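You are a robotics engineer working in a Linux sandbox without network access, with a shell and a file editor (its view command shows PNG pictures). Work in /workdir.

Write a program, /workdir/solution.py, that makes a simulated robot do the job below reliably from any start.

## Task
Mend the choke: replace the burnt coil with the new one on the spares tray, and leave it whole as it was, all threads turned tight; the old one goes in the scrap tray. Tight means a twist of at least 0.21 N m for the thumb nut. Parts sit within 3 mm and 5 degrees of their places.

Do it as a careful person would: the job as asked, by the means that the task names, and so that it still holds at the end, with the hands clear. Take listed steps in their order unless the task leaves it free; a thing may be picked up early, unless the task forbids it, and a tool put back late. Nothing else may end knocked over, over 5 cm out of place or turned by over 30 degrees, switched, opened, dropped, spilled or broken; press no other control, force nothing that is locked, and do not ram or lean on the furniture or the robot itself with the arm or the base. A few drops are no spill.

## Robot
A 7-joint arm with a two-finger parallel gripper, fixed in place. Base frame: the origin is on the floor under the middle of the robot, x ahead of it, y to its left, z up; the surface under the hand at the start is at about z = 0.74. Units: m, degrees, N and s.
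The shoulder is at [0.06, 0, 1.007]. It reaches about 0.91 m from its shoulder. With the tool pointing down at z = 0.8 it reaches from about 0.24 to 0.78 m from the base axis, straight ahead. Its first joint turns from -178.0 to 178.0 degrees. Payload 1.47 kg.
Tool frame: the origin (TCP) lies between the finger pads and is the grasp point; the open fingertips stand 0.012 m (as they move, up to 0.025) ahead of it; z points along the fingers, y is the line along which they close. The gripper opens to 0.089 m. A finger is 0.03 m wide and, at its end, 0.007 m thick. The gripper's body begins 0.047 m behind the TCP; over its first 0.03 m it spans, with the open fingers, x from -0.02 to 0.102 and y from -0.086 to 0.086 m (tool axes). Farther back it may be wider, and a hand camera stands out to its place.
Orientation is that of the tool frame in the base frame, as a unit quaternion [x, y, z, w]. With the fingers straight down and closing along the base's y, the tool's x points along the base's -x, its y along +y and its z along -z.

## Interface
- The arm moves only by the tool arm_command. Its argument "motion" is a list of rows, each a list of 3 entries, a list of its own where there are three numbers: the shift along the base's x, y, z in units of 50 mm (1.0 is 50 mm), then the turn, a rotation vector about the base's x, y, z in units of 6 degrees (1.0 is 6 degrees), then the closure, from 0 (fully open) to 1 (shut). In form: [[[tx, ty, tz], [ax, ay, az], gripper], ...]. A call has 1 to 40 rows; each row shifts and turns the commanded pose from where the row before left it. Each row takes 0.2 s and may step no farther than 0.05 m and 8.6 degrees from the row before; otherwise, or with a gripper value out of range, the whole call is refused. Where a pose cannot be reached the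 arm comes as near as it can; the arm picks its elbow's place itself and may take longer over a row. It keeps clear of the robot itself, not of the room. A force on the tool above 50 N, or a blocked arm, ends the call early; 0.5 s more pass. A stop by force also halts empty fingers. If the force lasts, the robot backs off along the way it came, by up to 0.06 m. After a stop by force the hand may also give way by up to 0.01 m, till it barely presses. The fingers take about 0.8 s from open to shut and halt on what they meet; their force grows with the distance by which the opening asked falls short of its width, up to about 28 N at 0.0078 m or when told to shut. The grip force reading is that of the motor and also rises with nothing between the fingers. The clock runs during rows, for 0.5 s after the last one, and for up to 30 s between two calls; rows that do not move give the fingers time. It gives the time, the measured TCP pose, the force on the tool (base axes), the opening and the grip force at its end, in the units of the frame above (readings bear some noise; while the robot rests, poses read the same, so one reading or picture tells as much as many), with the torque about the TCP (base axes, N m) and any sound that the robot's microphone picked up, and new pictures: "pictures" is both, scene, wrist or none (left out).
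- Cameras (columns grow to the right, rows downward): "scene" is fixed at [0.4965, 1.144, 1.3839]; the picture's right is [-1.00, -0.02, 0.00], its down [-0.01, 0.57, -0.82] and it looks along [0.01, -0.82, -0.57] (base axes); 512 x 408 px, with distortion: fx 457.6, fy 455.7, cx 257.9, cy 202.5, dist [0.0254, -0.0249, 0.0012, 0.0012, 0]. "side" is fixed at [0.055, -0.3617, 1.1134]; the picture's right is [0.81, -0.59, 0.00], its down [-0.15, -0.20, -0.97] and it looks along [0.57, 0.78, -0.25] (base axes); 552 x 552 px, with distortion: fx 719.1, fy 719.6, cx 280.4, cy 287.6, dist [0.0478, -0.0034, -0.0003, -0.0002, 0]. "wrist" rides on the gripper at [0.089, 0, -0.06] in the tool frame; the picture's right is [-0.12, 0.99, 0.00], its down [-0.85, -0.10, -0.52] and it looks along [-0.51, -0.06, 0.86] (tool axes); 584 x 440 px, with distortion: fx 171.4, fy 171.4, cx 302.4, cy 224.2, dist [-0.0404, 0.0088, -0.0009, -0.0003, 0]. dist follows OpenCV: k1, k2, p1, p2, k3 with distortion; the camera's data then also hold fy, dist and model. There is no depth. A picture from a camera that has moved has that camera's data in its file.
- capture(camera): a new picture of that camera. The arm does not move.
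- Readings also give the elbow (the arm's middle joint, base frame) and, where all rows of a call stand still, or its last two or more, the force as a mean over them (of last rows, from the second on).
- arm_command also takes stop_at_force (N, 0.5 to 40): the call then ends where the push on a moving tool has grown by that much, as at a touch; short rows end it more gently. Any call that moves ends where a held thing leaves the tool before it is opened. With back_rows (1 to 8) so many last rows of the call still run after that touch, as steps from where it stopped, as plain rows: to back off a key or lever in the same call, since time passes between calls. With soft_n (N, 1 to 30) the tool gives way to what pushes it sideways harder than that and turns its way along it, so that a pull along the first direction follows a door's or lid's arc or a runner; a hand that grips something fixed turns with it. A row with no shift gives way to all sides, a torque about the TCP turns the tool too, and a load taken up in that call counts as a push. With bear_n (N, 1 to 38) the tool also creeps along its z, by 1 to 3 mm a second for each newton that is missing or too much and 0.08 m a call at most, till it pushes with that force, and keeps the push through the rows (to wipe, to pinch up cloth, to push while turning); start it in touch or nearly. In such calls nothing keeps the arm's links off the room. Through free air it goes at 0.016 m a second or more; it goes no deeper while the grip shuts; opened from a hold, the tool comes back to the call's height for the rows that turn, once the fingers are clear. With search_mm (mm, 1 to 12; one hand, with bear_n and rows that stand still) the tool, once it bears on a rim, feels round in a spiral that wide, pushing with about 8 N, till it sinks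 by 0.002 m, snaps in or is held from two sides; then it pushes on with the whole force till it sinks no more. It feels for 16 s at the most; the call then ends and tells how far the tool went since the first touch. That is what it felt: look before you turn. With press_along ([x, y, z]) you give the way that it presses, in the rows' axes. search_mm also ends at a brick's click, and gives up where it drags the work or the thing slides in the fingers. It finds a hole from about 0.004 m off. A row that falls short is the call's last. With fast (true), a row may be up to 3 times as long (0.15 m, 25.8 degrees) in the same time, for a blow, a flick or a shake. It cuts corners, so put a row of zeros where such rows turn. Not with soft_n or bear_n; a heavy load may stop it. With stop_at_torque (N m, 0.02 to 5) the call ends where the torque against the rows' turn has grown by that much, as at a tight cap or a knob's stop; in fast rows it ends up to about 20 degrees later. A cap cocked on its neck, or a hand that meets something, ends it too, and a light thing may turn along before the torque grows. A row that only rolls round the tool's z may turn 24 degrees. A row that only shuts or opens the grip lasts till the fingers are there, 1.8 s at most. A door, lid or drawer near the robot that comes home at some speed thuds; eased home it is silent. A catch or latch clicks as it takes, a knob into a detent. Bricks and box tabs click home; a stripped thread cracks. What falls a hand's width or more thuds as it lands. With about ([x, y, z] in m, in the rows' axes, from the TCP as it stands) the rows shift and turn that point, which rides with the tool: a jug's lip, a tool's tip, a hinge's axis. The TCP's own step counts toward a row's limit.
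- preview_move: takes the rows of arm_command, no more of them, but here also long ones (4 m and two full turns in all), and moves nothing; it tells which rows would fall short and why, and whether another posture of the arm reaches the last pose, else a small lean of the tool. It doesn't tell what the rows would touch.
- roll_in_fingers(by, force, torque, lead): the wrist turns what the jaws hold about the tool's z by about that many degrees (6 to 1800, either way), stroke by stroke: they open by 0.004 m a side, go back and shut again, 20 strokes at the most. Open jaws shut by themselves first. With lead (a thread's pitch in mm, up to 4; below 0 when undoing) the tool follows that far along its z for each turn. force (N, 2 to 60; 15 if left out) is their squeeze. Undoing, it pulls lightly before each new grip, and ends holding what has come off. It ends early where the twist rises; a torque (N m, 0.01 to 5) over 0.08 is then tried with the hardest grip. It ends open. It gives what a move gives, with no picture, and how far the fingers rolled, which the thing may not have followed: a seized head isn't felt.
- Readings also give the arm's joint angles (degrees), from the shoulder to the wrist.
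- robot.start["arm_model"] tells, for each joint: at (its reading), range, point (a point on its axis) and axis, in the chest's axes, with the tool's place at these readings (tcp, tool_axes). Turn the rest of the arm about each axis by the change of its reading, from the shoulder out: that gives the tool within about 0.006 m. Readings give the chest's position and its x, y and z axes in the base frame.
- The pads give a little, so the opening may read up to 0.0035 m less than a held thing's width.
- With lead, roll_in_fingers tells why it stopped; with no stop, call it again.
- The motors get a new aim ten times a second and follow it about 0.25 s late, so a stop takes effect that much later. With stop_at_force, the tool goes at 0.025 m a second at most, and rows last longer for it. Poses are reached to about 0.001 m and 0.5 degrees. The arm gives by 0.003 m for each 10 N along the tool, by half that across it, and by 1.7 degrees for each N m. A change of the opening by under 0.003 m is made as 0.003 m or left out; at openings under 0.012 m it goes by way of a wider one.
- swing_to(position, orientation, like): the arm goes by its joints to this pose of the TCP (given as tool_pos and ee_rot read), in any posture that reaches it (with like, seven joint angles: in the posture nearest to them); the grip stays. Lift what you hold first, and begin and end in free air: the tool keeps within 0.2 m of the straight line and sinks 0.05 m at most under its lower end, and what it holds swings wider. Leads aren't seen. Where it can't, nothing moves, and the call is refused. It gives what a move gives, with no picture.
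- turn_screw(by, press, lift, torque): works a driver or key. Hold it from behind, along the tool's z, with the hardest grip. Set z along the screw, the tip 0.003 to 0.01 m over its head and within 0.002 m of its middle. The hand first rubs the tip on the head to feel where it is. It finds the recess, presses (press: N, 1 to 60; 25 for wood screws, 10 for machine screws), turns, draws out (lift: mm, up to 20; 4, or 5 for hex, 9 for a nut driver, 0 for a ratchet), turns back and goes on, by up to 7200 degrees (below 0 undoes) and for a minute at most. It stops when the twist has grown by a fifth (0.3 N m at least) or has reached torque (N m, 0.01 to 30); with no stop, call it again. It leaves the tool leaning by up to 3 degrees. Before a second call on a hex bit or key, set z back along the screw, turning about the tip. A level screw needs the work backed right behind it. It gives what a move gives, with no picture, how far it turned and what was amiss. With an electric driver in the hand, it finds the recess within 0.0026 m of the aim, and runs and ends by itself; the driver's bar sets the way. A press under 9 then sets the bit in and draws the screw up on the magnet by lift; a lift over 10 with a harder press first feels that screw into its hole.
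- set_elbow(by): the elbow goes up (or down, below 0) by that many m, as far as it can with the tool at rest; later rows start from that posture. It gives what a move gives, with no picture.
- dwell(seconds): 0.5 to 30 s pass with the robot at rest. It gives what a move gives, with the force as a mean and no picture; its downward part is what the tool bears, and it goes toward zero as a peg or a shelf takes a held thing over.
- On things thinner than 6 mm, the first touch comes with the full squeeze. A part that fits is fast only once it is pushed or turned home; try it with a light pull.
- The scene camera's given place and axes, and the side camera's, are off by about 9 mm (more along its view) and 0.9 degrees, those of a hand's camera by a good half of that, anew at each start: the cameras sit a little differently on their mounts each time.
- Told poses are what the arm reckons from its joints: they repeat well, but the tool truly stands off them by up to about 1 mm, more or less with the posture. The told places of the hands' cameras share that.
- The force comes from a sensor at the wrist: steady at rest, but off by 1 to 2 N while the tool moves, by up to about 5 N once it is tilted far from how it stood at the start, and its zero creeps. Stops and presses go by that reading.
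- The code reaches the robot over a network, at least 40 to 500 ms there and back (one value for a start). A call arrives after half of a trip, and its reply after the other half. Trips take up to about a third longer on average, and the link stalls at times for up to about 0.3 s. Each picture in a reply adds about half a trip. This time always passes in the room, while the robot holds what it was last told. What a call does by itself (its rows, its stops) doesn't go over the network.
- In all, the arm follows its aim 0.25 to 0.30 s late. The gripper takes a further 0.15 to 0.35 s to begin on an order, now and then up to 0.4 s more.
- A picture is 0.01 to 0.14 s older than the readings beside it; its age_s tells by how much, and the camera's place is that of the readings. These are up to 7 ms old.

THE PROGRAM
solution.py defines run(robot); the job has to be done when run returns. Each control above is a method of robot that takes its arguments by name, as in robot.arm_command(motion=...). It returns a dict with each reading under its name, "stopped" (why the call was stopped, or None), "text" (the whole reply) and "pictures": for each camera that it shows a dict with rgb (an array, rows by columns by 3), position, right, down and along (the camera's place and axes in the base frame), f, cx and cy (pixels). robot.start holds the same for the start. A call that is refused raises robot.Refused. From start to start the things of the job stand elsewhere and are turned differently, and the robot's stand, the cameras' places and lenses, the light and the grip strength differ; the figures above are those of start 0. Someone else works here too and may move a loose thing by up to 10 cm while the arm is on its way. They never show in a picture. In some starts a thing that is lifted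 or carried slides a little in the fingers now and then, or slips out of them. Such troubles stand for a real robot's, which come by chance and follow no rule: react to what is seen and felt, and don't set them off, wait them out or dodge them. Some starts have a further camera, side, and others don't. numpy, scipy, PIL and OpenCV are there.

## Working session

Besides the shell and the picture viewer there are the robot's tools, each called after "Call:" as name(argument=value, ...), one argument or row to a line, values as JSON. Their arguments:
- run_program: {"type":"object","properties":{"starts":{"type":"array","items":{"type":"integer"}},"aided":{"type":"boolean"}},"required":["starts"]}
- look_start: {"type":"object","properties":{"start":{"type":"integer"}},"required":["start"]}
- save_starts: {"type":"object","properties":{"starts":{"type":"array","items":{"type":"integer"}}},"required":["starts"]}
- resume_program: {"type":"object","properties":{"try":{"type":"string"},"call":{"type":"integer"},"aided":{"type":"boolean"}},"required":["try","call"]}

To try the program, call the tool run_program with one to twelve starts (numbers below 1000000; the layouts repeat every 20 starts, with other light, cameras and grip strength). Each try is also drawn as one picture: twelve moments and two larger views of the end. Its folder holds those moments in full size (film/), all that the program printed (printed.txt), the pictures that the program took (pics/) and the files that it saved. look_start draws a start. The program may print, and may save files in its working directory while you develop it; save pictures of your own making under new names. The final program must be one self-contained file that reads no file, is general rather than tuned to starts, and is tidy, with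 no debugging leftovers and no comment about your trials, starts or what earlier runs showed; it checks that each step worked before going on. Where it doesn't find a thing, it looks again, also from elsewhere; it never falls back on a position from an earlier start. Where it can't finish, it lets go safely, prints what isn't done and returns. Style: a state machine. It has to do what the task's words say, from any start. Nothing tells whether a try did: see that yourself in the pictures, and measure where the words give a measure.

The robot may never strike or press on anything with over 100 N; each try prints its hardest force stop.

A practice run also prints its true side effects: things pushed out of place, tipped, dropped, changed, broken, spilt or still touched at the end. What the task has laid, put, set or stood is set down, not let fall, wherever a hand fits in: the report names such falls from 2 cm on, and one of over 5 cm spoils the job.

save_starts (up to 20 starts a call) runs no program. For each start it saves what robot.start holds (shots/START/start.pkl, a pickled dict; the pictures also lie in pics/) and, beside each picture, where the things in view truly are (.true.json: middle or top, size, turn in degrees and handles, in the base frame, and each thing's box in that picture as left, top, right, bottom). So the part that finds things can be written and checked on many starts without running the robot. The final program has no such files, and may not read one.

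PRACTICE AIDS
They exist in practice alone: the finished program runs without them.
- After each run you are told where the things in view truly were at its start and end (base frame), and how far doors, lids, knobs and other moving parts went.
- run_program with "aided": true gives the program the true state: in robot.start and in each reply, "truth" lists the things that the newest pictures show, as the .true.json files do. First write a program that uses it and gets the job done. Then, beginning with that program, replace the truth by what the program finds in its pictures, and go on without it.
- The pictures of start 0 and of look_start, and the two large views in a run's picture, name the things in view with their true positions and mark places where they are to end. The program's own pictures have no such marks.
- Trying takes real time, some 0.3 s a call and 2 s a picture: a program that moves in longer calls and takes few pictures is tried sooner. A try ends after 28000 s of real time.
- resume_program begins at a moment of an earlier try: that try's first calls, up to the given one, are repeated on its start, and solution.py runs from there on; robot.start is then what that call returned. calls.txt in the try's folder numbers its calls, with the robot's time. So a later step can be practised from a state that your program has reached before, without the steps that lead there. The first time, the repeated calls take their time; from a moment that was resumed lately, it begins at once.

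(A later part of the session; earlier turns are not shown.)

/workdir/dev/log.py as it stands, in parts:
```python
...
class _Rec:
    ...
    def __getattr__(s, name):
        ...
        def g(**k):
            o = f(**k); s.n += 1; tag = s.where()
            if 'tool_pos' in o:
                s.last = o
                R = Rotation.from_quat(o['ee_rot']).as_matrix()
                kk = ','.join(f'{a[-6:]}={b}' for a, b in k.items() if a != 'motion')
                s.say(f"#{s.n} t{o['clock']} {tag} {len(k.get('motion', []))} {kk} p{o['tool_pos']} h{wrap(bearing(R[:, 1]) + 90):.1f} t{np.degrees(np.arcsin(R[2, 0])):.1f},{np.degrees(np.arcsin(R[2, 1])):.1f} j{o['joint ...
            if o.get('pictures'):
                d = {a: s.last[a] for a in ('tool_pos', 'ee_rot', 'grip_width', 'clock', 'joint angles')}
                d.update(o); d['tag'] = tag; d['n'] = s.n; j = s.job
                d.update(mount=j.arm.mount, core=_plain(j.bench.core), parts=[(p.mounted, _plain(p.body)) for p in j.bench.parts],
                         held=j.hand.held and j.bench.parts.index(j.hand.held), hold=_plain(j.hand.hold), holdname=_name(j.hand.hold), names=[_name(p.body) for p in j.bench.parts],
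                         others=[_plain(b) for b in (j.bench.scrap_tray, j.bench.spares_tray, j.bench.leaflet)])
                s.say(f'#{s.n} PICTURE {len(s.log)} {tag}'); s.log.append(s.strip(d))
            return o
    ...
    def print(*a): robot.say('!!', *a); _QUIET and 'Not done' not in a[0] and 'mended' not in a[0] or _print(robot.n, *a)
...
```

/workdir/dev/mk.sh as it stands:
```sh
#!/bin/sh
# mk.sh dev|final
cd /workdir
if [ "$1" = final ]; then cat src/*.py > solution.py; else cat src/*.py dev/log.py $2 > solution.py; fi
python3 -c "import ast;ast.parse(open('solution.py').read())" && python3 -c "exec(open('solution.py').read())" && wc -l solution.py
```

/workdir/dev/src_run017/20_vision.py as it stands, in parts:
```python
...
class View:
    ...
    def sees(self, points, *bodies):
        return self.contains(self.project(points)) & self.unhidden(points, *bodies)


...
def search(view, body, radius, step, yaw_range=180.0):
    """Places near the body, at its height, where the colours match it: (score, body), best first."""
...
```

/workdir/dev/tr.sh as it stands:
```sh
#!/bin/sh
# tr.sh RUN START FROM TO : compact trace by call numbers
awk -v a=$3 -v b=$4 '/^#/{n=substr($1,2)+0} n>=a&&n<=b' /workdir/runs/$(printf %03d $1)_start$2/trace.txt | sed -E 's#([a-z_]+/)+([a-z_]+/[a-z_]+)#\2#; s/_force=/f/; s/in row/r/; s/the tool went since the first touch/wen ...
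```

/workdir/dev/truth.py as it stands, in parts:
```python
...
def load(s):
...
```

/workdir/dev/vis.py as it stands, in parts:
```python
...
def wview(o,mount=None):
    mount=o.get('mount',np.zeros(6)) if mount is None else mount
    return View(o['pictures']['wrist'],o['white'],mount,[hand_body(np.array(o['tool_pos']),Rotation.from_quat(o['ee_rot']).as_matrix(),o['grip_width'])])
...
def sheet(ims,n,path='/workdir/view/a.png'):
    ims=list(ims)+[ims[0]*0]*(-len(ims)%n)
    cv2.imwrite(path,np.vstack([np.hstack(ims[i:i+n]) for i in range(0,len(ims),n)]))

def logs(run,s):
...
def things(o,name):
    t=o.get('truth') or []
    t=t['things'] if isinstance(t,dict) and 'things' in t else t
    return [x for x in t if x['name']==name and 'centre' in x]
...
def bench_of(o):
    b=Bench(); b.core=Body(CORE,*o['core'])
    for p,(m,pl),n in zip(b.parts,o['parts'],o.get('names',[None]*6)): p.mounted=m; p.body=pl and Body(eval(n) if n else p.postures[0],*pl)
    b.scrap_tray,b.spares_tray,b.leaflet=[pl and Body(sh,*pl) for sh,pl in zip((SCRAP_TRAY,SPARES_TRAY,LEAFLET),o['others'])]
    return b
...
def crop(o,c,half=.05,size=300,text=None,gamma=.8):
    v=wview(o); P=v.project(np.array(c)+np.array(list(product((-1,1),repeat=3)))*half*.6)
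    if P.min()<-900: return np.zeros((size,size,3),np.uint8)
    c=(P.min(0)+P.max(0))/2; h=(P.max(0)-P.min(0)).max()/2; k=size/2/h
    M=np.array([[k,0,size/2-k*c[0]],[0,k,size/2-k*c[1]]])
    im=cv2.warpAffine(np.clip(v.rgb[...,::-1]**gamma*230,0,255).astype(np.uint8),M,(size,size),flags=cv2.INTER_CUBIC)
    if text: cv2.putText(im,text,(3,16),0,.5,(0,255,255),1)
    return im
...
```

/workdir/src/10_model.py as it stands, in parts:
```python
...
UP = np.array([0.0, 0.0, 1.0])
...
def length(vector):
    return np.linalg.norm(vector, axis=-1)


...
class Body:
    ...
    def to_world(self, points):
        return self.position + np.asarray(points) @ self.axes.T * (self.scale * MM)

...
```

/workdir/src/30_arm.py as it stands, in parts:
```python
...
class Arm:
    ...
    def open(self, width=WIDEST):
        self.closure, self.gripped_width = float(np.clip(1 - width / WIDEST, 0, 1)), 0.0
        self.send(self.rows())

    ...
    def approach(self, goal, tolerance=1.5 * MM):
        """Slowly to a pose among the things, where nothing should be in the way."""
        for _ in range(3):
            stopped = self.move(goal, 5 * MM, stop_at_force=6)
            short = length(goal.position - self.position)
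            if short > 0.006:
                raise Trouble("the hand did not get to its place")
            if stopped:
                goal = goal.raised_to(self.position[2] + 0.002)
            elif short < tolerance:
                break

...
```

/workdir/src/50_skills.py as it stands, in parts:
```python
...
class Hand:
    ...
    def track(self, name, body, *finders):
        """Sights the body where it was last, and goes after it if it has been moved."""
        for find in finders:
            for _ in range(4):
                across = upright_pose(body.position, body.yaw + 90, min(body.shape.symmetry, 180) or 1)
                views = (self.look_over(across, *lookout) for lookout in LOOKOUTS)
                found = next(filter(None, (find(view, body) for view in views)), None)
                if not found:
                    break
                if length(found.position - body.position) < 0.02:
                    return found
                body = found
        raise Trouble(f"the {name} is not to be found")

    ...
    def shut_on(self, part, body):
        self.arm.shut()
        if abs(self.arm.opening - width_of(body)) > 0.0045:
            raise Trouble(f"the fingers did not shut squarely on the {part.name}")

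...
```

Call:
run_program(
  starts=[20,21,35,37,38,39],
  aided=true,
)

```text
start 20: the program ran to its end; ended at 1006 s after 439 calls; force stops 0; side effects: none; picture: runs/020_start20/film.png
truly, at the start (base frame, m): choke core middle [0.608, 0.352, 0.799], turned -33.0 degrees; coil middle [0.577, 0.372, 0.797], turned -33.0 degrees; coil middle [0.493, 0.652, 0.77], turned 68.0 degrees; yoke bar middle [0.608, 0.352, 0.836], turned -33.0 degrees; thumb nut middle [0.577, 0.372, 0.854], turned -33.0 degrees; thumb nut middle [0.639, 0.332, 0.854], turned -33.0 degrees; burnt coil middle [0.639, 0.331, 0.797], turned -33.0 degrees; scrap tray top [0.566, 0.101, 0.744], turned -90.0 degrees; scrap tray middle [0.566, 0.101, 0.753], turned -90.0 degrees
truly, at the end (base frame, m): choke core middle [0.608, 0.352, 0.799], turned -33.0 degrees; coil middle [0.577, 0.372, 0.797], turned -33.0 degrees; coil middle [0.639, 0.332, 0.797], turned -33.0 degrees; yoke bar middle [0.608, 0.352, 0.836], turned -33.0 degrees; thumb nut middle [0.577, 0.372, 0.854], turned -51.0 degrees; thumb nut middle [0.639, 0.331, 0.854], turned -3.0 degrees; burnt coil middle [0.566, 0.101, 0.769], turned -1.0 degrees; scrap tray top [0.566, 0.101, 0.744], turned -90.0 degrees; scrap tray middle [0.566, 0.101, 0.753], turned -90.0 degrees; leaflet middle [0.91, 0.314, 0.873], turned -106.0 degrees
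439 The choke is mended.

start 21: the program ran to its end; ended at 942 s after 465 calls; force stops 0; side effects: none; picture: runs/020_start21/film.png
truly, at the start (base frame, m): choke core middle [0.453, 0.541, 0.793], turned -156.0 degrees; coil middle [0.417, 0.762, 0.763], turned 136.0 degrees; coil middle [0.419, 0.526, 0.791], turned -156.0 degrees; yoke bar middle [0.454, 0.541, 0.83], turned -156.0 degrees; thumb nut middle [0.488, 0.557, 0.848], turned -156.0 degrees; thumb nut middle [0.419, 0.526, 0.848], turned -156.0 degrees; burnt coil middle [0.488, 0.557, 0.791], turned -156.0 degrees; scrap tray top [0.359, 0.345, 0.737], turned -165.0 degrees; scrap tray middle [0.359, 0.345, 0.747], turned -165.0 degrees
truly, at the end (base frame, m): choke core middle [0.454, 0.541, 0.793], turned -156.0 degrees; coil middle [0.488, 0.556, 0.79], turned 114.0 degrees; coil middle [0.419, 0.526, 0.79], turned -156.0 degrees; yoke bar middle [0.453, 0.541, 0.83], turned -157.0 degrees; thumb nut middle [0.488, 0.557, 0.848], turned 108.0 degrees; thumb nut middle [0.419, 0.526, 0.848], turned 104.0 degrees; burnt coil middle [0.361, 0.347, 0.763], turned -166.0 degrees; scrap tray top [0.359, 0.345, 0.737], turned -165.0 degrees; scrap tray middle [0.359, 0.345, 0.747], turned -165.0 degrees; leaflet middle [0.675, 0.299, 0.87], turned -98.0 degrees; spares tray middle [0.414, 0.778, 0.738], turned -90.0 degrees
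465 The choke is mended.

start 35: the program ran to its end; ended at 1224 s after 493 calls; force stops 0; side effects: none; picture: runs/020_start35/film.png
truly, at the start (base frame, m): choke core middle [0.355, 0.432, 0.808], turned -114.0 degrees; coil middle [0.444, 0.768, 0.778], turned 51.0 degrees; coil middle [0.341, 0.398, 0.805], turned -114.0 degrees; yoke bar middle [0.355, 0.432, 0.844], turned -114.0 degrees; thumb nut middle [0.37, 0.465, 0.861], turned -114.0 degrees; thumb nut middle [0.341, 0.399, 0.861], turned -114.0 degrees; burnt coil middle [0.37, 0.465, 0.805], turned -114.0 degrees; scrap tray top [0.435, 0.16, 0.754], turned -98.0 degrees
truly, at the end (base frame, m): choke core middle [0.355, 0.432, 0.808], turned -114.0 degrees; coil middle [0.369, 0.465, 0.805], turned 66.0 degrees; coil middle [0.341, 0.399, 0.805], turned -114.0 degrees; yoke bar middle [0.355, 0.432, 0.844], turned -113.0 degrees; thumb nut middle [0.37, 0.465, 0.861], turned -30.0 degrees; thumb nut middle [0.341, 0.399, 0.861], turned -26.0 degrees; burnt coil middle [0.433, 0.159, 0.779], turned 172.0 degrees; scrap tray top [0.435, 0.16, 0.754], turned -98.0 degrees; scrap tray middle [0.435, 0.16, 0.764], turned -98.0 degrees; spares tray middle [0.415, 0.772, 0.755], turned -133.0 degrees
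493 The choke is mended.

start 37: the program ran to its end; ended at 1113 s after 561 calls; force stops 0; side effects: none; picture: runs/020_start37/film.png
truly, at the start (base frame, m): choke core middle [0.507, 0.315, 0.801], turned -55.0 degrees; coil middle [0.583, 0.651, 0.774], turned -165.0 degrees; coil middle [0.527, 0.287, 0.799], turned -55.0 degrees; yoke bar middle [0.507, 0.315, 0.836], turned -55.0 degrees; thumb nut middle [0.487, 0.343, 0.852], turned -55.0 degrees; thumb nut middle [0.526, 0.288, 0.852], turned -55.0 degrees; burnt coil middle [0.487, 0.343, 0.799], turned -55.0 degrees; scrap tray top [0.482, 0.082, 0.751], turned -89.0 degrees; scrap tray middle [0.482, 0.082, 0.762], turned -89.0 degrees
truly, at the end (base frame, m): choke core middle [0.506, 0.315, 0.801], turned -55.0 degrees; coil middle [0.487, 0.343, 0.799], turned -55.0 degrees; coil middle [0.526, 0.287, 0.799], turned -55.0 degrees; yoke bar middle [0.506, 0.315, 0.836], turned -54.0 degrees; thumb nut middle [0.487, 0.343, 0.852], turned 43.0 degrees; thumb nut middle [0.526, 0.287, 0.852], turned -133.0 degrees; burnt coil middle [0.483, 0.084, 0.774], turned -180.0 degrees; scrap tray top [0.482, 0.082, 0.751], turned -89.0 degrees; scrap tray middle [0.482, 0.082, 0.762], turned -89.0 degrees
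561 The choke is mended.

start 38: the program ran to its end; ended at 1006 s after 443 calls; force stops 0; side effects: none; picture: runs/020_start38/film.png
truly, at the start (base frame, m): choke core middle [0.479, 0.483, 0.794], turned -52.0 degrees; coil middle [0.489, 0.68, 0.765], turned 114.0 degrees; coil middle [0.501, 0.454, 0.792], turned -52.0 degrees; yoke bar middle [0.479, 0.483, 0.831], turned -52.0 degrees; thumb nut middle [0.457, 0.512, 0.848], turned -52.0 degrees; thumb nut middle [0.501, 0.454, 0.848], turned -52.0 degrees; burnt coil middle [0.457, 0.512, 0.792], turned -52.0 degrees; scrap tray top [0.406, 0.28, 0.741], turned 105.0 degrees
truly, at the end (base frame, m): choke core middle [0.479, 0.483, 0.794], turned -52.0 degrees; coil middle [0.457, 0.512, 0.792], turned -142.0 degrees; coil middle [0.501, 0.454, 0.792], turned -52.0 degrees; yoke bar middle [0.479, 0.482, 0.831], turned -52.0 degrees; thumb nut middle [0.457, 0.512, 0.848], turned -62.0 degrees; thumb nut middle [0.501, 0.454, 0.848], turned -48.0 degrees; burnt coil middle [0.408, 0.281, 0.765], turned -164.0 degrees; scrap tray top [0.406, 0.28, 0.741], turned 105.0 degrees; scrap tray middle [0.406, 0.28, 0.751], turned 105.0 degrees; spares tray middle [0.496, 0.69, 0.742], turned -80.0 degrees; leaflet middle [0.791, 0.33, 0.875], turned -84.0 degrees
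443 The choke is mended.

start 39: the program ran to its end; ended at 1065 s after 506 calls; force stops 0; side effects: none; picture: runs/020_start39/film.png
truly, at the start (base frame, m): choke core middle [0.286, 0.513, 0.8], turned -43.0 degrees; coil middle [0.26, 0.537, 0.797], turned -43.0 degrees; coil middle [0.02, 0.688, 0.771], turned 6.0 degrees; yoke bar middle [0.286, 0.513, 0.835], turned -43.0 degrees; thumb nut middle [0.26, 0.537, 0.852], turned -43.0 degrees; thumb nut middle [0.312, 0.489, 0.852], turned -43.0 degrees; burnt coil middle [0.313, 0.489, 0.797], turned -43.0 degrees; scrap tray top [0.558, 0.194, 0.747], turned -40.0 degrees; spares tray middle [0.04, 0.691, 0.748], turned -41.0 degrees
truly, at the end (base frame, m): choke core middle [0.286, 0.513, 0.8], turned -43.0 degrees; coil middle [0.26, 0.537, 0.797], turned -43.0 degrees; coil middle [0.312, 0.489, 0.797], turned 47.0 degrees; yoke bar middle [0.286, 0.513, 0.835], turned -43.0 degrees; thumb nut middle [0.26, 0.537, 0.852], turned -68.0 degrees; thumb nut middle [0.312, 0.489, 0.852], turned -82.0 degrees; burnt coil middle [0.559, 0.193, 0.771], turned -131.0 degrees; scrap tray top [0.558, 0.194, 0.747], turned -40.0 degrees; leaflet middle [0.574, 0.556, 0.879], turned -52.0 degrees; spares tray middle [0.04, 0.691, 0.748], turned -41.0 degrees
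506 The choke is mended.
```

```bash
cd /workdir; cp -r src dev/src_run020; cat > dev/bang.sh <<'E'
#!/bin/sh
# bang.sh RUN [N]: setbacks per start
for d in /workdir/runs/$(printf %03d $1)_start*; do echo "${d##*start}: $(awk '/^#/{n=$1} /^!!/&&!/mended/{print n, $0}' $d/trace.txt | sed 's/!! //; s/the //g; s/a part slipped out of fingers/SLIP/' | cut -c1-56 | head -${2:-5} | tr '\n' '|')"; done
E
chmod +x dev/bang.sh; dev/bang.sh 20; for s in 35 37 39; do grep -c "thread_on/tare" runs/020_start$s/trace.txt; done; grep -h "travel/swing" runs/020_start37/trace.txt | cut -c1-150 | sed -E 's#([a-z_]+/)+([a-z_]+/[a-z_]+/[a-z_]+/[a-z_]+)#\2#'; dev/mk.sh dev dev/exercise.py
```

```text
20: 
21: 
35: 
37: #185 REMOVE_YOKE: SLIP|
38: 
39: #184 REMOVE_YOKE: SLIP|
4
4
4
#250 t510.2 sight_closely/go_over/travel/swing 0 sition=[0.550059414123391,0.6422635848413693,0.96241372
#261 t530.8 set_down/go_over/travel/swing 0 sition=[0.38104151167879247,0.3882691746167834,0.9943000492545411],lik
#273 t552.4 look_over/go_over/travel/swing 0 sition=[0.3553909516601781,0.3560618245909696,0.
1626 solution.py
```

Call:
run_program(
  starts=[1,2,3,4,5,7,8,9,10,11,12,13],
  aided=true,
)

```text
start 1: the program ran to its end; ended at 2014 s after 823 calls; force stops 0; side effects: ck nut2 on the floor; picture: runs/021_start1/film.png
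truly, at the start (base frame, m): choke core middle [0.453, 0.541, 0.793], turned -156.0 degrees; coil middle [0.417, 0.762, 0.763], turned 136.0 degrees; coil middle [0.419, 0.526, 0.791], turned -156.0 degrees; yoke bar middle [0.454, 0.541, 0.83], turned -156.0 degrees; thumb nut middle [0.488, 0.557, 0.848], turned -156.0 degrees; thumb nut middle [0.419, 0.526, 0.848], turned -156.0 degrees; burnt coil middle [0.488, 0.557, 0.791], turned -156.0 degrees; scrap tray top [0.359, 0.345, 0.737], turned -165.0 degrees; scrap tray middle [0.359, 0.345, 0.747], turned -165.0 degrees; leaflet middle [0.675, 0.299, 0.87], turned -98.0 degrees
truly, at the end (base frame, m): choke core middle [0.453, 0.541, 0.793], turned -156.0 degrees; coil middle [0.313, 0.602, 0.759], turned 18.0 degrees; coil middle [0.419, 0.526, 0.79], turned -156.0 degrees; yoke bar middle [0.473, 0.221, 0.743], turned -112.0 degrees; thumb nut middle [0.492, 0.422, 0.741], turned -82.0 degrees; thumb nut middle [0.579, -0.017, 0.001], turned -28.0 degrees; burnt coil middle [0.36, 0.345, 0.763], turned -167.0 degrees; scrap tray top [0.359, 0.345, 0.737], turned -165.0 degrees; scrap tray middle [0.359, 0.345, 0.747], turned -165.0 degrees; leaflet middle [0.675, 0.299, 0.87], turned -98.0 degrees; spares tray middle [0.414, 0.778, 0.738], turned -90.0 degrees
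coil#242:0/117s yoke#317:0/114s nut#387:0/56s nut#460:LOST/1000s

start 2: the program ran to its end; ended at 2205 s after 1069 calls; force stops 0; side effects: ck yoke was dropped, not set down; ck coil2 was dropped, not set down; picture: runs/021_start2/film.png
truly, at the start (base frame, m): choke core middle [0.466, 0.372, 0.801], turned -139.0 degrees; coil middle [0.58, 0.636, 0.774], turned 76.0 degrees; coil middle [0.44, 0.35, 0.799], turned -139.0 degrees; yoke bar middle [0.466, 0.372, 0.834], turned -139.0 degrees; thumb nut middle [0.491, 0.395, 0.85], turned -139.0 degrees; thumb nut middle [0.44, 0.35, 0.85], turned -139.0 degrees; burnt coil middle [0.491, 0.395, 0.799], turned -139.0 degrees; scrap tray top [0.569, -0.006, 0.751], turned -86.0 degrees
truly, at the end (base frame, m): 
coil#258:0/90s yoke#330:0/70s nut#378:0/101s nut#435:LOST/265s yoke#571:0/60s nut#617:0/116s coil#713:1/111s yoke#792:0/57s nut#1044:3/50s

start 3: the program ran to its end; ended at 2345 s after 1096 calls; force stops 0; side effects: ck nut1 on the floor; picture: runs/021_start3/film.png
truly, at the start (base frame, m): choke core middle [0.657, -0.032, 0.796], turned -111.0 degrees; coil middle [0.67, 0.0, 0.794], turned -111.0 degrees; coil middle [0.872, 0.109, 0.769], turned -133.0 degrees; yoke bar middle [0.657, -0.032, 0.83], turned -111.0 degrees; thumb nut middle [0.67, 0.0, 0.846], turned -111.0 degrees; thumb nut middle [0.645, -0.063, 0.846], turned -111.0 degrees; burnt coil middle [0.645, -0.064, 0.794], turned -111.0 degrees; scrap tray top [0.35, -0.37, 0.746], turned -131.0 degrees; scrap tray middle [0.35, -0.37, 0.757], turned -131.0 degrees; leaflet middle [0.706, -0.282, 0.875], turned -133.0 degrees
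truly, at the end (base frame, m): choke core middle [0.658, -0.032, 0.796], turned -111.0 degrees; coil middle [0.67, 0.0, 0.794], turned -111.0 degrees; coil middle [0.638, -0.068, 0.844], turned 118.0 degrees; yoke bar middle [0.585, -0.261, 0.754], turned -133.0 degrees; thumb nut middle [-0.144, 0.653, 0.009], turned -72.0 degrees; thumb nut middle [0.518, -0.05, 0.749], turned -9.0 degrees; burnt coil middle [0.351, -0.369, 0.769], turned 140.0 degrees; scrap tray top [0.35, -0.37, 0.746], turned -131.0 degrees; leaflet middle [0.713, -0.29, 0.875], turned -131.0 degrees; scrap tray middle [0.35, -0.37, 0.757], turned -131.0 degrees
coil#242:0/98s yoke#316:0/169s nut#418:LOST/639s coil#688:LOST/262s yoke#881:LOST/516s

start 4: the program ran to its end; ended at 2007 s after 884 calls; force stops 0; side effects: ck nut2 was dropped, not set down; ck nut1 was dropped, not set down; ck yoke was dropped, not set down; ck coil2 was dropped, not set down; picture: runs/021_start4/film.png
truly, at the start (base frame, m): choke core middle [0.435, 0.394, 0.8], turned -95.0 degrees; coil middle [0.439, 0.43, 0.798], turned -95.0 degrees; coil middle [0.46, 0.634, 0.772], turned -61.0 degrees; yoke bar middle [0.435, 0.394, 0.836], turned -95.0 degrees; thumb nut middle [0.439, 0.429, 0.852], turned -95.0 degrees; thumb nut middle [0.432, 0.359, 0.852], turned -95.0 degrees; burnt coil middle [0.432, 0.358, 0.798], turned -95.0 degrees; scrap tray top [0.413, 0.074, 0.747], turned -101.0 degrees; scrap tray middle [0.413, 0.074, 0.757], turned -101.0 degrees; leaflet middle [0.729, 0.314, 0.886], turned -84.0 degrees
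truly, at the end (base frame, m): choke core middle [0.435, 0.394, 0.8], turned -95.0 degrees; coil middle [0.439, 0.429, 0.798], turned -95.0 degrees; coil middle [0.415, 0.235, 0.768], turned -56.0 degrees; yoke bar middle [0.497, 0.344, 0.762], turned 162.0 degrees; thumb nut middle [0.536, 0.255, 0.751], turned -141.0 degrees; thumb nut middle [0.315, 0.555, 0.751], turned 30.0 degrees; burnt coil middle [0.414, 0.075, 0.771], turned 169.0 degrees; scrap tray top [0.413, 0.074, 0.747], turned -101.0 degrees; leaflet middle [0.734, 0.314, 0.886], turned -84.0 degrees; spares tray middle [0.474, 0.628, 0.749], turned -81.0 degrees
coil#298:0/100s yoke#370:0/50s nut#414:1/276s nut#559:1/147s coil#680:1/100s yoke#752:LOST/496s

start 5: the program ran to its end; ended at 2568 s after 1264 calls; force stops 0; side effects: ck coil2 on the floor; ck coil2 was dropped, not set down; ck nut2 was dropped, not set down; ck yoke was dropped, not set down; picture: runs/021_start5/film.png
truly, at the start (base frame, m): choke core middle [0.497, 0.228, 0.791], turned -105.0 degrees; coil middle [0.507, 0.262, 0.789], turned -105.0 degrees; coil middle [0.526, 0.626, 0.763], turned 44.0 degrees; yoke bar middle [0.497, 0.228, 0.827], turned -105.0 degrees; thumb nut middle [0.507, 0.262, 0.843], turned -105.0 degrees; thumb nut middle [0.488, 0.193, 0.843], turned -105.0 degrees; burnt coil middle [0.488, 0.193, 0.789], turned -105.0 degrees; scrap tray top [0.574, 0.04, 0.739], turned -87.0 degrees; scrap tray middle [0.574, 0.04, 0.749], turned -87.0 degrees
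truly, at the end (base frame, m): choke core middle [0.497, 0.228, 0.791], turned -105.0 degrees; coil middle [0.507, 0.262, 0.789], turned -105.0 degrees; coil middle [0.491, 0.098, 0.019], turned -161.0 degrees; yoke bar middle [0.475, 0.388, 0.744], turned -137.0 degrees; thumb nut middle [0.644, 0.225, 0.742], turned 5.0 degrees; thumb nut middle [0.437, 0.089, 0.742], turned 129.0 degrees; burnt coil middle [0.574, 0.04, 0.763], turned -179.0 degrees; scrap tray top [0.574, 0.038, 0.739], turned -87.0 degrees; scrap tray middle [0.574, 0.038, 0.749], turned -87.0 degrees; leaflet middle [0.862, 0.26, 0.875], turned -98.0 degrees
coil#287:0/110s yoke#361:0/48s nut#405:1/136s nut#493:0/117s coil#575:1/139s yoke#664:0/58s nut#710:1/154s nut#810:0/229s coil#939:LOST/716s

start 7: the program ran to its end; ended at 1888 s after 978 calls; force stops 0; side effects: ck yoke was dropped, not set down; ck nut2 was dropped, not set down; picture: runs/021_start7/film.png
truly, at the start (base frame, m): choke core middle [0.335, -0.414, 0.791], turned -126.0 degrees; coil middle [0.687, -0.376, 0.761], turned 126.0 degrees; coil middle [0.313, -0.445, 0.789], turned -126.0 degrees; yoke bar middle [0.335, -0.414, 0.829], turned -126.0 degrees; thumb nut middle [0.357, -0.384, 0.846], turned -126.0 degrees; thumb nut middle [0.313, -0.445, 0.846], turned -126.0 degrees; burnt coil middle [0.357, -0.384, 0.789], turned -126.0 degrees; scrap tray top [0.067, -0.435, 0.735], turned 170.0 degrees; leaflet middle [0.362, -0.626, 0.866], turned -169.0 degrees; spares tray middle [0.696, -0.358, 0.736], turned -124.0 degrees
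truly, at the end (base frame, m): 
coil#260:LOST/92s nut#337:0/208s nut#417:LOST/321s nut#603:0/221s yoke#803:LOST/216s nut#940:LOST/70s

start 8: the program ran to its end; ended at 2031 s after 967 calls; force stops 0; side effects: ck burnt was dropped, not set down; ck yoke was dropped, not set down; ck nut1 was dropped, not set down; picture: runs/021_start8/film.png
truly, at the start (base frame, m): choke core middle [0.521, 0.445, 0.796], turned -145.0 degrees; coil middle [0.552, 0.466, 0.794], turned -145.0 degrees; coil middle [0.488, 0.613, 0.766], turned -77.0 degrees; yoke bar middle [0.521, 0.445, 0.834], turned -145.0 degrees; thumb nut middle [0.552, 0.466, 0.852], turned -145.0 degrees; thumb nut middle [0.49, 0.423, 0.852], turned -145.0 degrees; burnt coil middle [0.49, 0.423, 0.794], turned -145.0 degrees; scrap tray top [0.561, -0.035, 0.74], turned -84.0 degrees; spares tray middle [0.476, 0.604, 0.741], turned -100.0 degrees
truly, at the end (base frame, m): choke core middle [0.521, 0.445, 0.796], turned -145.0 degrees; coil middle [0.552, 0.466, 0.794], turned -145.0 degrees; coil middle [0.596, 0.345, 0.77], turned -11.0 degrees; yoke bar middle [0.522, 0.245, 0.746], turned -152.0 degrees; thumb nut middle [0.605, 0.556, 0.75], turned 103.0 degrees; thumb nut middle [0.606, 0.377, 0.744], turned 38.0 degrees; burnt coil middle [0.564, -0.034, 0.766], turned 96.0 degrees; scrap tray top [0.561, -0.035, 0.74], turned -84.0 degrees; leaflet middle [0.775, 0.437, 0.859], turned -90.0 degrees; spares tray middle [0.476, 0.604, 0.741], turned -100.0 degrees; scrap tray middle [0.561, -0.035, 0.749], turned -84.0 degrees
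coil#315:1/151s yoke#409:0/60s nut#472:1/50s nut#499:LOST/173s yoke#592:0/197s nut#699:1/246s coil#836:LOST/207s

start 9: the program ran to its end; ended at 2133 s after 924 calls; force stops 0; side effects: ck nut1 was dropped, not set down; ck nut2 was dropped, not set down; ck coil2 was dropped, not set down; ck yoke was dropped, not set down; picture: runs/021_start9/film.png
truly, at the start (base frame, m): choke core middle [0.297, 0.47, 0.798], turned -54.0 degrees; coil middle [0.275, 0.5, 0.796], turned -54.0 degrees; coil middle [-0.01, 0.653, 0.768], turned 118.0 degrees; yoke bar middle [0.297, 0.47, 0.834], turned -54.0 degrees; thumb nut middle [0.275, 0.5, 0.852], turned -54.0 degrees; thumb nut middle [0.318, 0.441, 0.852], turned -54.0 degrees; burnt coil middle [0.318, 0.44, 0.796], turned -54.0 degrees; scrap tray top [0.49, 0.248, 0.744], turned -36.0 degrees; scrap tray middle [0.49, 0.248, 0.754], turned -36.0 degrees; leaflet middle [0.502, 0.663, 0.863], turned -39.0 degrees
truly, at the end (base frame, m): 
coil#250:0/113s yoke#325:0/67s nut#374:0/55s nut#421:LOST/814s yoke#746:0/60s nut#791:0/105s coil#867:0/112s

start 10: the program ran to its end; ended at 2638 s after 1147 calls; force stops 0; side effects: ck nut1 on the floor; picture: runs/021_start10/film.png
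truly, at the start (base frame, m): choke core middle [0.518, 0.36, 0.797], turned -63.0 degrees; coil middle [0.501, 0.392, 0.795], turned -63.0 degrees; coil middle [0.576, 0.583, 0.768], turned -164.0 degrees; yoke bar middle [0.518, 0.36, 0.833], turned -63.0 degrees; thumb nut middle [0.501, 0.391, 0.849], turned -63.0 degrees; thumb nut middle [0.534, 0.328, 0.849], turned -63.0 degrees; burnt coil middle [0.534, 0.328, 0.795], turned -63.0 degrees; scrap tray top [0.491, 0.017, 0.744], turned -80.0 degrees
truly, at the end (base frame, m): 
coil#401:2/161s yoke#511:1/513s nut#662:LOST/1142s

start 11: the program ran to its end; ended at 2081 s after 942 calls; force stops 0; side effects: ck coil2 was dropped, not set down; ck yoke was dropped, not set down; picture: runs/021_start11/film.png
truly, at the start (base frame, m): choke core middle [0.574, 0.325, 0.79], turned -91.0 degrees; coil middle [0.574, 0.358, 0.788], turned -91.0 degrees; coil middle [0.486, 0.514, 0.764], turned -151.0 degrees; yoke bar middle [0.574, 0.325, 0.822], turned -91.0 degrees; thumb nut middle [0.574, 0.358, 0.837], turned -91.0 degrees; thumb nut middle [0.573, 0.293, 0.837], turned -91.0 degrees; burnt coil middle [0.573, 0.293, 0.788], turned -91.0 degrees; scrap tray top [0.412, 0.169, 0.742], turned -10.0 degrees; spares tray middle [0.486, 0.514, 0.743], turned -89.0 degrees; scrap tray middle [0.412, 0.169, 0.753], turned -10.0 degrees
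truly, at the end (base frame, m): choke core middle [0.574, 0.325, 0.79], turned -91.0 degrees; coil middle [0.575, 0.358, 0.788], turned -91.0 degrees; coil middle [0.503, 0.33, 0.76], turned 146.0 degrees; yoke bar middle [0.414, 0.337, 0.75], turned -94.0 degrees; thumb nut middle [0.38, 0.361, 0.745], turned 59.0 degrees; thumb nut middle [0.459, 0.429, 0.75], turned 47.0 degrees; burnt coil middle [0.409, 0.17, 0.764], turned 169.0 degrees; scrap tray top [0.412, 0.169, 0.742], turned -10.0 degrees; scrap tray middle [0.412, 0.169, 0.753], turned -10.0 degrees; spares tray middle [0.486, 0.514, 0.743], turned -89.0 degrees; leaflet middle [0.803, 0.263, 0.867], turned -84.0 degrees
coil#255:0/82s yoke#322:LOST/538s nut#594:LOST/145s nut#663:LOST/415s coil#895:LOST/95s

start 12: the program ran to its end; ended at 2145 s after 938 calls; force stops 0; side effects: ck coil2 was dropped, not set down; ck nut1 was dropped, not set down; ck nut2 was dropped, not set down; picture: runs/021_start12/film.png
truly, at the start (base frame, m): choke core middle [0.319, 0.534, 0.8], turned -8.0 degrees; coil middle [0.285, 0.539, 0.798], turned -8.0 degrees; coil middle [0.118, 0.658, 0.773], turned 17.0 degrees; yoke bar middle [0.319, 0.534, 0.834], turned -8.0 degrees; thumb nut middle [0.285, 0.539, 0.85], turned -8.0 degrees; thumb nut middle [0.353, 0.529, 0.85], turned -8.0 degrees; burnt coil middle [0.353, 0.529, 0.798], turned -8.0 degrees; scrap tray top [0.393, 0.382, 0.749], turned 88.0 degrees; scrap tray middle [0.393, 0.382, 0.758], turned 88.0 degrees; leaflet middle [0.563, 0.667, 0.878], turned -39.0 degrees
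truly, at the end (base frame, m): choke core middle [0.319, 0.534, 0.8], turned -8.0 degrees; coil middle [0.285, 0.539, 0.798], turned -8.0 degrees; coil middle [0.439, 0.534, 0.769], turned 15.0 degrees; yoke bar middle [0.245, 0.45, 0.754], turned -46.0 degrees; thumb nut middle [0.139, 0.514, 0.753], turned 118.0 degrees; thumb nut middle [0.18, 0.613, 0.753], turned -83.0 degrees; burnt coil middle [0.405, 0.38, 0.772], turned 83.0 degrees; scrap tray top [0.407, 0.38, 0.749], turned 83.0 degrees; scrap tray middle [0.407, 0.38, 0.758], turned 83.0 degrees; leaflet middle [0.568, 0.673, 0.878], turned -38.0 degrees; spares tray middle [0.094, 0.668, 0.751], turned -58.0 degrees
coil#268:0/126s yoke#341:LOST/120s nut#414:LOST/182s nut#541:1/186s coil#642:0/108s nut#716:0/202s coil#829:3/254s

start 13: the program ran to its end; ended at 2085 s after 1100 calls; force stops 0; side effects: ck coil2 was dropped, not set down; ck yoke was dropped, not set down; picture: runs/021_start13/film.png
truly, at the start (base frame, m): choke core middle [0.536, 0.383, 0.801], turned -75.0 degrees; coil middle [0.527, 0.416, 0.799], turned -75.0 degrees; coil middle [0.442, 0.748, 0.774], turned 128.0 degrees; yoke bar middle [0.536, 0.383, 0.835], turned -75.0 degrees; thumb nut middle [0.527, 0.416, 0.851], turned -75.0 degrees; thumb nut middle [0.545, 0.351, 0.851], turned -75.0 degrees; burnt coil middle [0.545, 0.35, 0.799], turned -75.0 degrees; scrap tray top [0.623, 0.12, 0.752], turned -85.0 degrees
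truly, at the end (base frame, m): 
coil#279:0/90s yoke#348:0/55s nut#392:LOST/166s coil#508:0/98s yoke#583:3/246s nut#715:0/166s coil#826:2/214s yoke#959:0/100s nut#1028:1/115s
```

```bash
cd /workdir; sed -i "s/if a != 'motion')/if a not in ('motion', 'position', 'like', 'orientation'))/" dev/log.py; for s in 1 2 3 4 5 7 8 9 10 11 12 13; do echo -n "$s: "; awk '/^#/{n=$1} /^!!/&&!/DROPPED|RESULT/{$1=""; m=$0; if(m!=last) printf "%s%s|", n, m; last=m} /DROPPED/{last=""}' runs/021_start$s/trace.txt | sed 's/ EX://g; s/ the / /g; s/a part slipped out of fingers/SLIP/g; s/thumb //g; s/ is not to be//g; s/fingers did not shut squarely on/SHUT/g; s/there is no room for hand at/ROOM/g; s/hand did not get to its place/PLACE/g; s/new //g; s/(in row[^|]*//g'; echo; done
```

```text
1: #524 nut found|#579 PLACE|#715 nut made out|
2: #164 REMOVE_NUTS: SLIP|#461 nut made out|#689 SLIP|#840 nut found|#904 nut made out|
3: #498 nut found|#738 coil made out|#895 ROOM yoke|#977 yoke made out|
4: #91 REMOVE_NUTS: SLIP|#470 nut found|#614 SLIP|#804 yoke found|#864 ROOM yoke|
5: #206 SCRAP_BURNT_COIL: SLIP|#420 PLACE|#616 SLIP|#728 SLIP|#1018 SLIP|#1135 coil made out|
7: #187 REMOVE_YOKE: SLIP|#277 SHUT coil|#306 PLACE|#475 nut found|#521 nut made out|#820 SHUT yoke|#885 SLIP|#958 ROOM nut|
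8: #191 SCRAP_BURNT_COIL: SLIP|#267 SHUT coil|#447 SLIP|#551 ROOM nut|#676 SLIP|#874 coil made out|
9: #537 nut made out|#573 nut found|#620 PLACE|#724 nut found|
10: #135 REMOVE_NUTS: SLIP|#241 SLIP|#559 yoke found|#780 nut found|#870 nut made out|#1143 nut found|
11: #165 REMOVE_NUTS: SLIP|#372 yoke made out|#570 SHUT nut|#626 nut found|#646 SHUT nut|#735 nut made out|#906 PLACE|
12: #191 SCRAP_BURNT_COIL: SLIP|#352 PLACE|#454 SHUT nut|#472 SLIP|#486 PLACE|#516 SLIP|#846 SHUT coil|
13: #171 REMOVE_YOKE: SLIP|#440 SLIP|#475 PLACE|#614 yoke made out|#840 SLIP|#1069 SLIP|
```

```bash
cd /workdir && dev/tr.sh 21 8 186 285 125 | grep -v -e PICT -e '/rest' -e 'CHOKE' | grep -E 'shut|release/open|!!|BURNT|ease|heard' | cut -c1-135; grep heard runs/021_start8/trace.txt | cut -d' ' -f1 | head -5 | tr '\n' ' '
```

```text
#189 t422.9 shut/open 1  p[.4904,.4231,.8227] h34.8 t-.1,.1 j8 F[-.1,.0,.1] M-.01 w.0541 g28 
#190 t430.2 draw_off/ease 33 f12.0 p[.491,.4226,.9185] h34.8 t-.0,.1 j8 F[-.2,.1,-4.3] M.0 w.0541 g27 
!! SCRAP_BURNT_COIL: a part slipped out of the fingers
#192 t434.6 release/open 1  p[.4995,.2353,.9303] h27.0 t.0,-.1 j-0 F[-.3,.1,-.2] M.0 w.0632 g0 
#193 t436.3 release/move 5  p[.4993,.2356,.9708] h26.9 t.0,-.1 j0 F[-.3,.2,-.4] M.01 w.0632 g0 
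    locate BURNT_COIL[0] r.02 NONE .1s
    locate BURNT_COIL[0] r.3 NONE 2.9s
    locate BURNT_COIL[0] r.02 NONE .1s
    locate BURNT_COIL[0] r.3 NONE 2.5s
    locate BURNT_COIL[0] r.02 NONE .2s
    locate BURNT_COIL[0] r.3 NONE 2.7s
    locate BURNT_COIL[0] r.02 NONE .1s
    locate BURNT_COIL[0] r.3 [.5186 .2122 .733 ] yaw -15.0 sc 1.077 moved [ 18.6 -23.5  -3.4] col .65 edge .99 2.7s
    locate BURNT_COIL[0] r.02 NONE .1s
    locate BURNT_COIL[0] r.3 [.5145 .2082 .738 ] yaw -14.8 sc 1.077 moved [-4.1 -4.   1.6] col .63 edge .99 2.7s
    locate BURNT_COIL[0] r.015 [.5141 .2139 .7368] yaw -15.1 sc 1.077 moved [-.4  5.7 -1.2] col .68 edge .97 .7s
#213 t486.7 shut/open 1  p[.515,.2139,.7908] h-15.4 t.2,.1 j37 F[-.1,-.2,.2] M.01 w.0536 g28 
#219 t501.7 set_down/ease 14 f3.0 p[.564,-.0345,.7946] h5.8 t.1,.0 j-19 F[-.4,.1,-2.2] M.0 w.0536 g27 r 9: FORCE
#221 t503.9 set_down/ease 1  p[.564,-.0345,.7946] h5.8 t.0,.0 j-19 F[-.8,.3,-2.6] M.0 w.0536 g28 
#222 t505.2 set_down/ease 8 f3.0 p[.5636,-.0342,.7946] h5.8 t.0,.0 j-19 F[-1.0,.4,-1.9] M-.01 w.0536 g27 r 3: FORCE
#224 t507.9 release/open 1  p[.5638,-.0343,.7946] h5.8 t-.3,-.4 j-19 F[-.4,.1,-.7] M.0 w.0632 g0 
#225 t509.6 release/move 5  p[.5635,-.0342,.8353] h5.8 t.1,.0 j-17 F[-.2,.1,-.3] M.0 w.0637 g0 
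    locate BURNT_COIL[0] r.02 [ .5631 -.0347  .7364] yaw 5.9 sc 1.096 moved [ .3 -.4  . ] col .72 edge .99 .1s
#242 t539.8 shut/open 1  p[.4853,.612,.7989] h12.9 t14.6,-.2 j44 F[.0,.0,.4] M.01 w.0541 g28 
#246 t553.9 set_down/ease 14 f3.0 p[.4416,.3228,.7943] h80.2 t14.5,.2 j-67 F[-.1,.1,-2.6] M-.01 w.0536 g28 r 9: FORCE
#248 t556.1 set_down/ease 1  p[.4417,.3228,.7943] h80.2 t14.5,.2 j-67 F[-.1,.1,-3.0] M.0 w.0536 g28 
#249 t557.4 set_down/ease 8 f3.0 p[.4414,.3223,.7943] h80.3 t14.5,.1 j-67 F[-.4,-.7,-2.3] M.01 w.0536 g28 r 3: FORCE
#251 t560.3 release/open 1  p[.4416,.3228,.7944] h80.2 t14.5,.2 j-67 F[-.4,-.0,-.9] M-.01 w.0637 g0 
#252 t561.8 release/move 4  p[.4393,.3121,.8333] h80.2 t14.5,.2 j-63 F[-.4,.1,-.2] M.0 w.0637 g0 
#267 t587.9 shut/open 1  p[.4422,.3253,.7906] h-9.8 t-.0,-.3 j44 F[-.2,.1,-.0] M.01 w.0 g20 
!! EX: the fingers did not shut squarely on the new coil
#284 t620.3 shut/open 1  p[.4669,.2474,.7923] h-9.6 t-.0,-.1 j39 F[-.3,.1,.2] M.06 w.0536 g28 
#191 #311 #447 #468 #588 
```

```bash
cd /workdir && cat > dev/drops.py <<'E'
import re,sys,pickle
flags={1:'',2:'yoke coil',3:'',4:'nut nut yoke coil',5:'coil nut2 yoke',7:'yoke nut2',8:'burnt yoke nut1',9:'nut nut coil yoke',10:'',11:'coil yoke',12:'coil nut nut',13:'coil yoke'}
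for s,f in flags.items():
    L=pickle.load(open(f'runs/021_start{s}/log.pkl','rb')); H=L[-1]['core'][0][2]; sc=L[-1]['core'][2]
    out=[]; w=0; prev=None
    for l in open(f'runs/021_start{s}/trace.txt'):
        m=re.match(r'#(\d+) \S+ (\S+) (\d+).*p\[(.*?)\] h.* w(\S+) g',l)
        if m:
            z=eval(m[4])[2]; prev=m,l
            if 'shut/open' in m[2]: w=float(m[5])/sc
        kind='coil' if w>.04 else 'nut' if w>.0268 or w<.017 else 'yoke'; off=.054 if kind=='coil' else .029
        if m and m[2].endswith('_drop/open'): out.append(f'{kind}{100*(z-H-off):.0f}')
        if 'slipped' in l: r=re.search(r'row (\d+)',prev[1]); out.append(f'S-{kind}{100*(z-H-off):.0f}({r and r[1]}/{prev[0][3]})')
    print(s,f'[{f}]',' '.join(out))
E
python3 dev/drops.py; dev/tr.sh 21 8 191 191 200;  dev/tr.sh 21 5 205 206 200;  dev/tr.sh 21 12 190 191 200; ls runs/021_start8
```

```text
1 [] coil14 yoke8 nut12 nut11
2 [yoke coil] S-nut14(21/27) coil11 yoke13 nut13 yoke15 nut15 S-coil14(5/8) coil15 yoke10 nut10
3 [] coil15 yoke15 nut14 coil15 yoke11
4 [nut nut yoke coil] S-nut14(4/27) coil15 yoke8 nut15 nut15 S-nut4(21/26) S-coil14(8/10) coil15 yoke15
5 [coil nut2 yoke] S-coil8(18/31) coil15 yoke11 nut8 nut11 coil14 S-coil18(6/6) yoke13 nut9 S-yoke15(22/27) nut15 coil15 S-coil14(7/28)
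7 [yoke nut2] S-yoke14(6/6) coil15 yoke15 nut15 yoke15 S-yoke14(5/5) S-yoke11(4/5) S-yoke14(5/5) nut15
8 [burnt yoke nut1] S-coil14(8/17) coil13 yoke12 S-nut14(6/11) nut15 yoke10 S-nut14(6/8) nut8 coil12
9 [nut nut coil yoke] coil15 yoke15 nut13 nut15 yoke15 nut15 coil15
10 [] S-nut12(11/11) S-coil4(20/26) S-coil14(13/13) coil15 yoke10
11 [coil yoke] S-nut12(5/26) coil15 yoke15 yoke15 coil15
12 [coil nut nut] S-coil14(4/20) coil15 yoke15 nut11 S-nut14(8/9) S-nut3(23/26) nut15 coil15 nut11 coil12
13 [coil yoke] S-yoke10(7/12) coil15 yoke15 nut15 S-nut14(13/13) S-nut14(5/8) coil15 yoke14 nut15 coil13 S-coil13(5/8) S-coil12(5/8) yoke15 nut12 S-nut7(16/26)
#191 t432.6 travel/glide 17  p[.4995,.2355,.9306] h27.1 t.1,-.1 j-0 F[-.4,.3,-.2] M.0 w.0109 g3 r 8: the held thing left the tool heard=thud
!! SCRAP_BURNT_COIL: a part slipped out of the fingers
#205 t437.5 shut/open 1  p[.488,.1932,.8179] h74.9 t.2,-.1 j-52 F[-.2,.1,.9] M-.02 w.0504 g28 
#206 t441.6 draw_off/ease 31 f12.0 p[.4883,.1942,.8699] h74.9 t.2,-.0 j-51 F[-.3,-.3,1.0] M-.03 w.04 g1 r 18: the held thing left the tool
!! SCRAP_BURNT_COIL: a part slipped out of the fingers
#190 t480.2 draw_off/ease 30 f12.0 p[.3523,.5288,.9135] h-7.8 t-.0,-.1 j74 F[-.1,.1,-3.7] M-.01 w.0489 g28 
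#191 t481.9 travel/glide 20  p[.3572,.5037,.9376] h5.0 t.1,-.5 j59 F[-1.0,.3,.0] M-.01 w.0117 g2 r 4: the held thing left the tool
!! SCRAP_BURNT_COIL: a part slipped out of the fingers
calls.txt
film
film.png
log.pkl
pics
printed.txt
solution.py
trace.txt
```

```bash
cd /workdir && sed -i 's/(z-H-off):.0f}/(z-H-off):.1f}/g; s/({r and r\[1\]}\/{prev\[0\]\[3\]})//' dev/drops.py && python3 dev/drops.py | sed -E 's/ (S-)?[a-z]+([0-9]|1[0-2])\.[0-9]//g'
```

```text
1 [] coil14.3
2 [yoke coil] S-nut14.0 nut13.0 yoke14.9 nut15.0 S-coil13.9 coil14.7
3 [] coil14.8 yoke14.7 nut13.8 coil14.9
4 [nut nut yoke coil] S-nut13.9 coil14.8 nut15.0 nut15.0 S-coil13.8 coil14.9 yoke14.9
5 [coil nut2 yoke] coil14.9 coil13.8 S-coil17.8 S-yoke14.5 nut15.1 coil14.9 S-coil13.9
7 [yoke nut2] S-yoke14.0 coil15.0 yoke15.0 nut15.0 yoke15.0 S-yoke13.9 S-yoke13.9 nut15.0
8 [burnt yoke nut1] S-coil14.0 S-nut14.0 nut15.1 S-nut13.9
9 [nut nut coil yoke] coil15.0 yoke14.9 nut13.3 nut15.0 yoke14.9 nut15.0 coil15.1
10 [] S-coil13.9 coil15.0
11 [coil yoke] coil14.7 yoke14.8 yoke15.0 coil14.5
12 [coil nut nut] S-coil13.8 coil14.8 yoke14.9 S-nut14.0 nut15.0 coil14.8
13 [coil yoke] coil14.8 yoke14.9 nut15.0 S-nut13.9 S-nut14.1 coil14.8 yoke14.4 nut14.9 yoke14.9
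```

```bash
cd /workdir && cat > dev/t12.py <<'E'
from vis import *
import re
def truth_of(L,o,part,b):
    """True record of the part in picture o."""
    name={'new coil':'coil','yoke':'yoke bar'}.get(part.name,part.name); T=things(o,name)
    if part.name=='new coil': T=[t for t in T if length(np.array(t['centre'])-b.core.to_world((-35,0,54)))>.01]
    if name=='thumb nut':
        other=[p for p in b.nuts if p is not part][0]; q=b.core.to_world((other.leg,0,107)) if other.mounted else other.body.position
        T=sorted(T,key=lambda t:-length(np.array(t['centre'])-q))[:1]; T=[t for t in T if length(np.array(t['centre'])-q)>.02]
    return T[0] if T else None
def episodes(run,s):
    n=0; out=[]
    for l in open(f'/workdir/runs/{run:03d}_start{s}/trace.txt'):
        if l[0]=='#': n=int(l.split()[0][1:])
        m=re.match(r'!! RESULT (\w+)#(\d+):(\w+)',l)
        if m: out.append((m[1],int(m[2]),n,m[3]))
    return out
def part_of(L,kind,a):
    i=next(i for i,o in enumerate(L) if o['n']>a); b=bench_of(L[i])
    if kind!='nut': return {'coil':4,'yoke':2}[kind]
    c=bench_of(L[i-1]); return int(np.argmax([length(p.body.position-q.body.position) for p,q in zip(b.nuts,c.nuts)]))
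if __name__=='__main__':
    run=int(sys.argv[1]); ims=[]
    for d in sorted(glob.glob(f'/workdir/runs/{run:03d}_start*'),key=lambda d:int(d.split('start')[-1])):
        s=int(d.split('start')[-1]); L=logs(run,s)
        for kind,a,e,res in episodes(run,s):
            if res not in ('LOST','3'): continue
            k=part_of(L,kind,a); best=None
            for o in [o for o in L if a<o['n']<e][:7]:
                b=bench_of(o); t=truth_of(L,o,b.parts[k],b)
                if t:
                    c=np.array(t['centre']); v=wview(o); v.blockers+=[b.choke]*(length((c-b.core.position)[:2])>.05)
                    if best is not None and length(c-best[2])>.005: break
                    q=length(v.eye-c)+(not v.sees(c[None]+.005*UP)[0])
                    if best is None or q<best[0]: best=q,o,c,t,b
            if best:
                q,o,c,t,b=best
                if c[2]>.5: ims.append(crop(o,c,.05 if kind=='nut' else .075,200,f"{s}#{a} z{(c[2]-b.height)*1000:.0f} t{t['tilt']}"))
                else: print(s,a,kind,'floor')
            else: print(s,a,kind,'unseen')
    sheet(ims,6)
E
python3 dev/t12.py 21
```

```text
Traceback (most recent call last):
  File "/workdir/dev/t12.py", line 32, in <module>
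    c=np.array(t['centre']); v=wview(o); v.blockers+=[b.choke]*(length((c-b.core.position)[:2])>.05)
                                                     ~~~~~~~~~^^~~~~~~~~~~~~~~~~~~~~~~~~~~~~~~~~~~~~
TypeError: can't multiply sequence by non-int of type 'numpy.bool'
```

View /workdir/view/a.png

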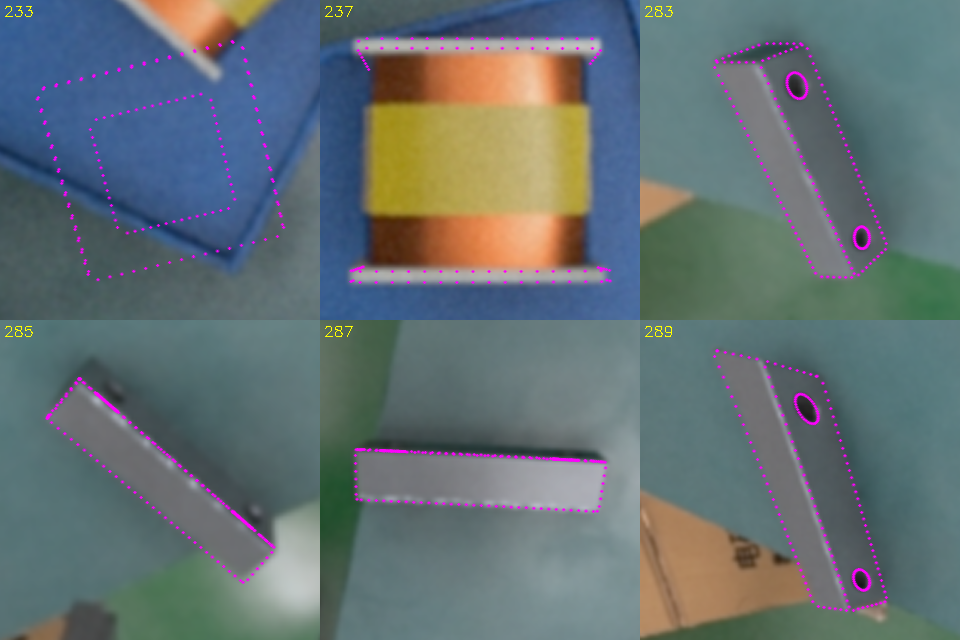

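```bash
cd /workdir && sed -i 's/\[b.choke\]\*(length/[b.choke]*int(length/' dev/t12.py && python3 dev/t12.py 21
```

```text
1 460 nut floor
2 1044 nut unseen
3 418 nut floor
7 940 nut unseen
10 662 nut unseen
11 322 yoke unseen
11 594 nut unseen
11 663 nut unseen
13 583 yoke unseen
```

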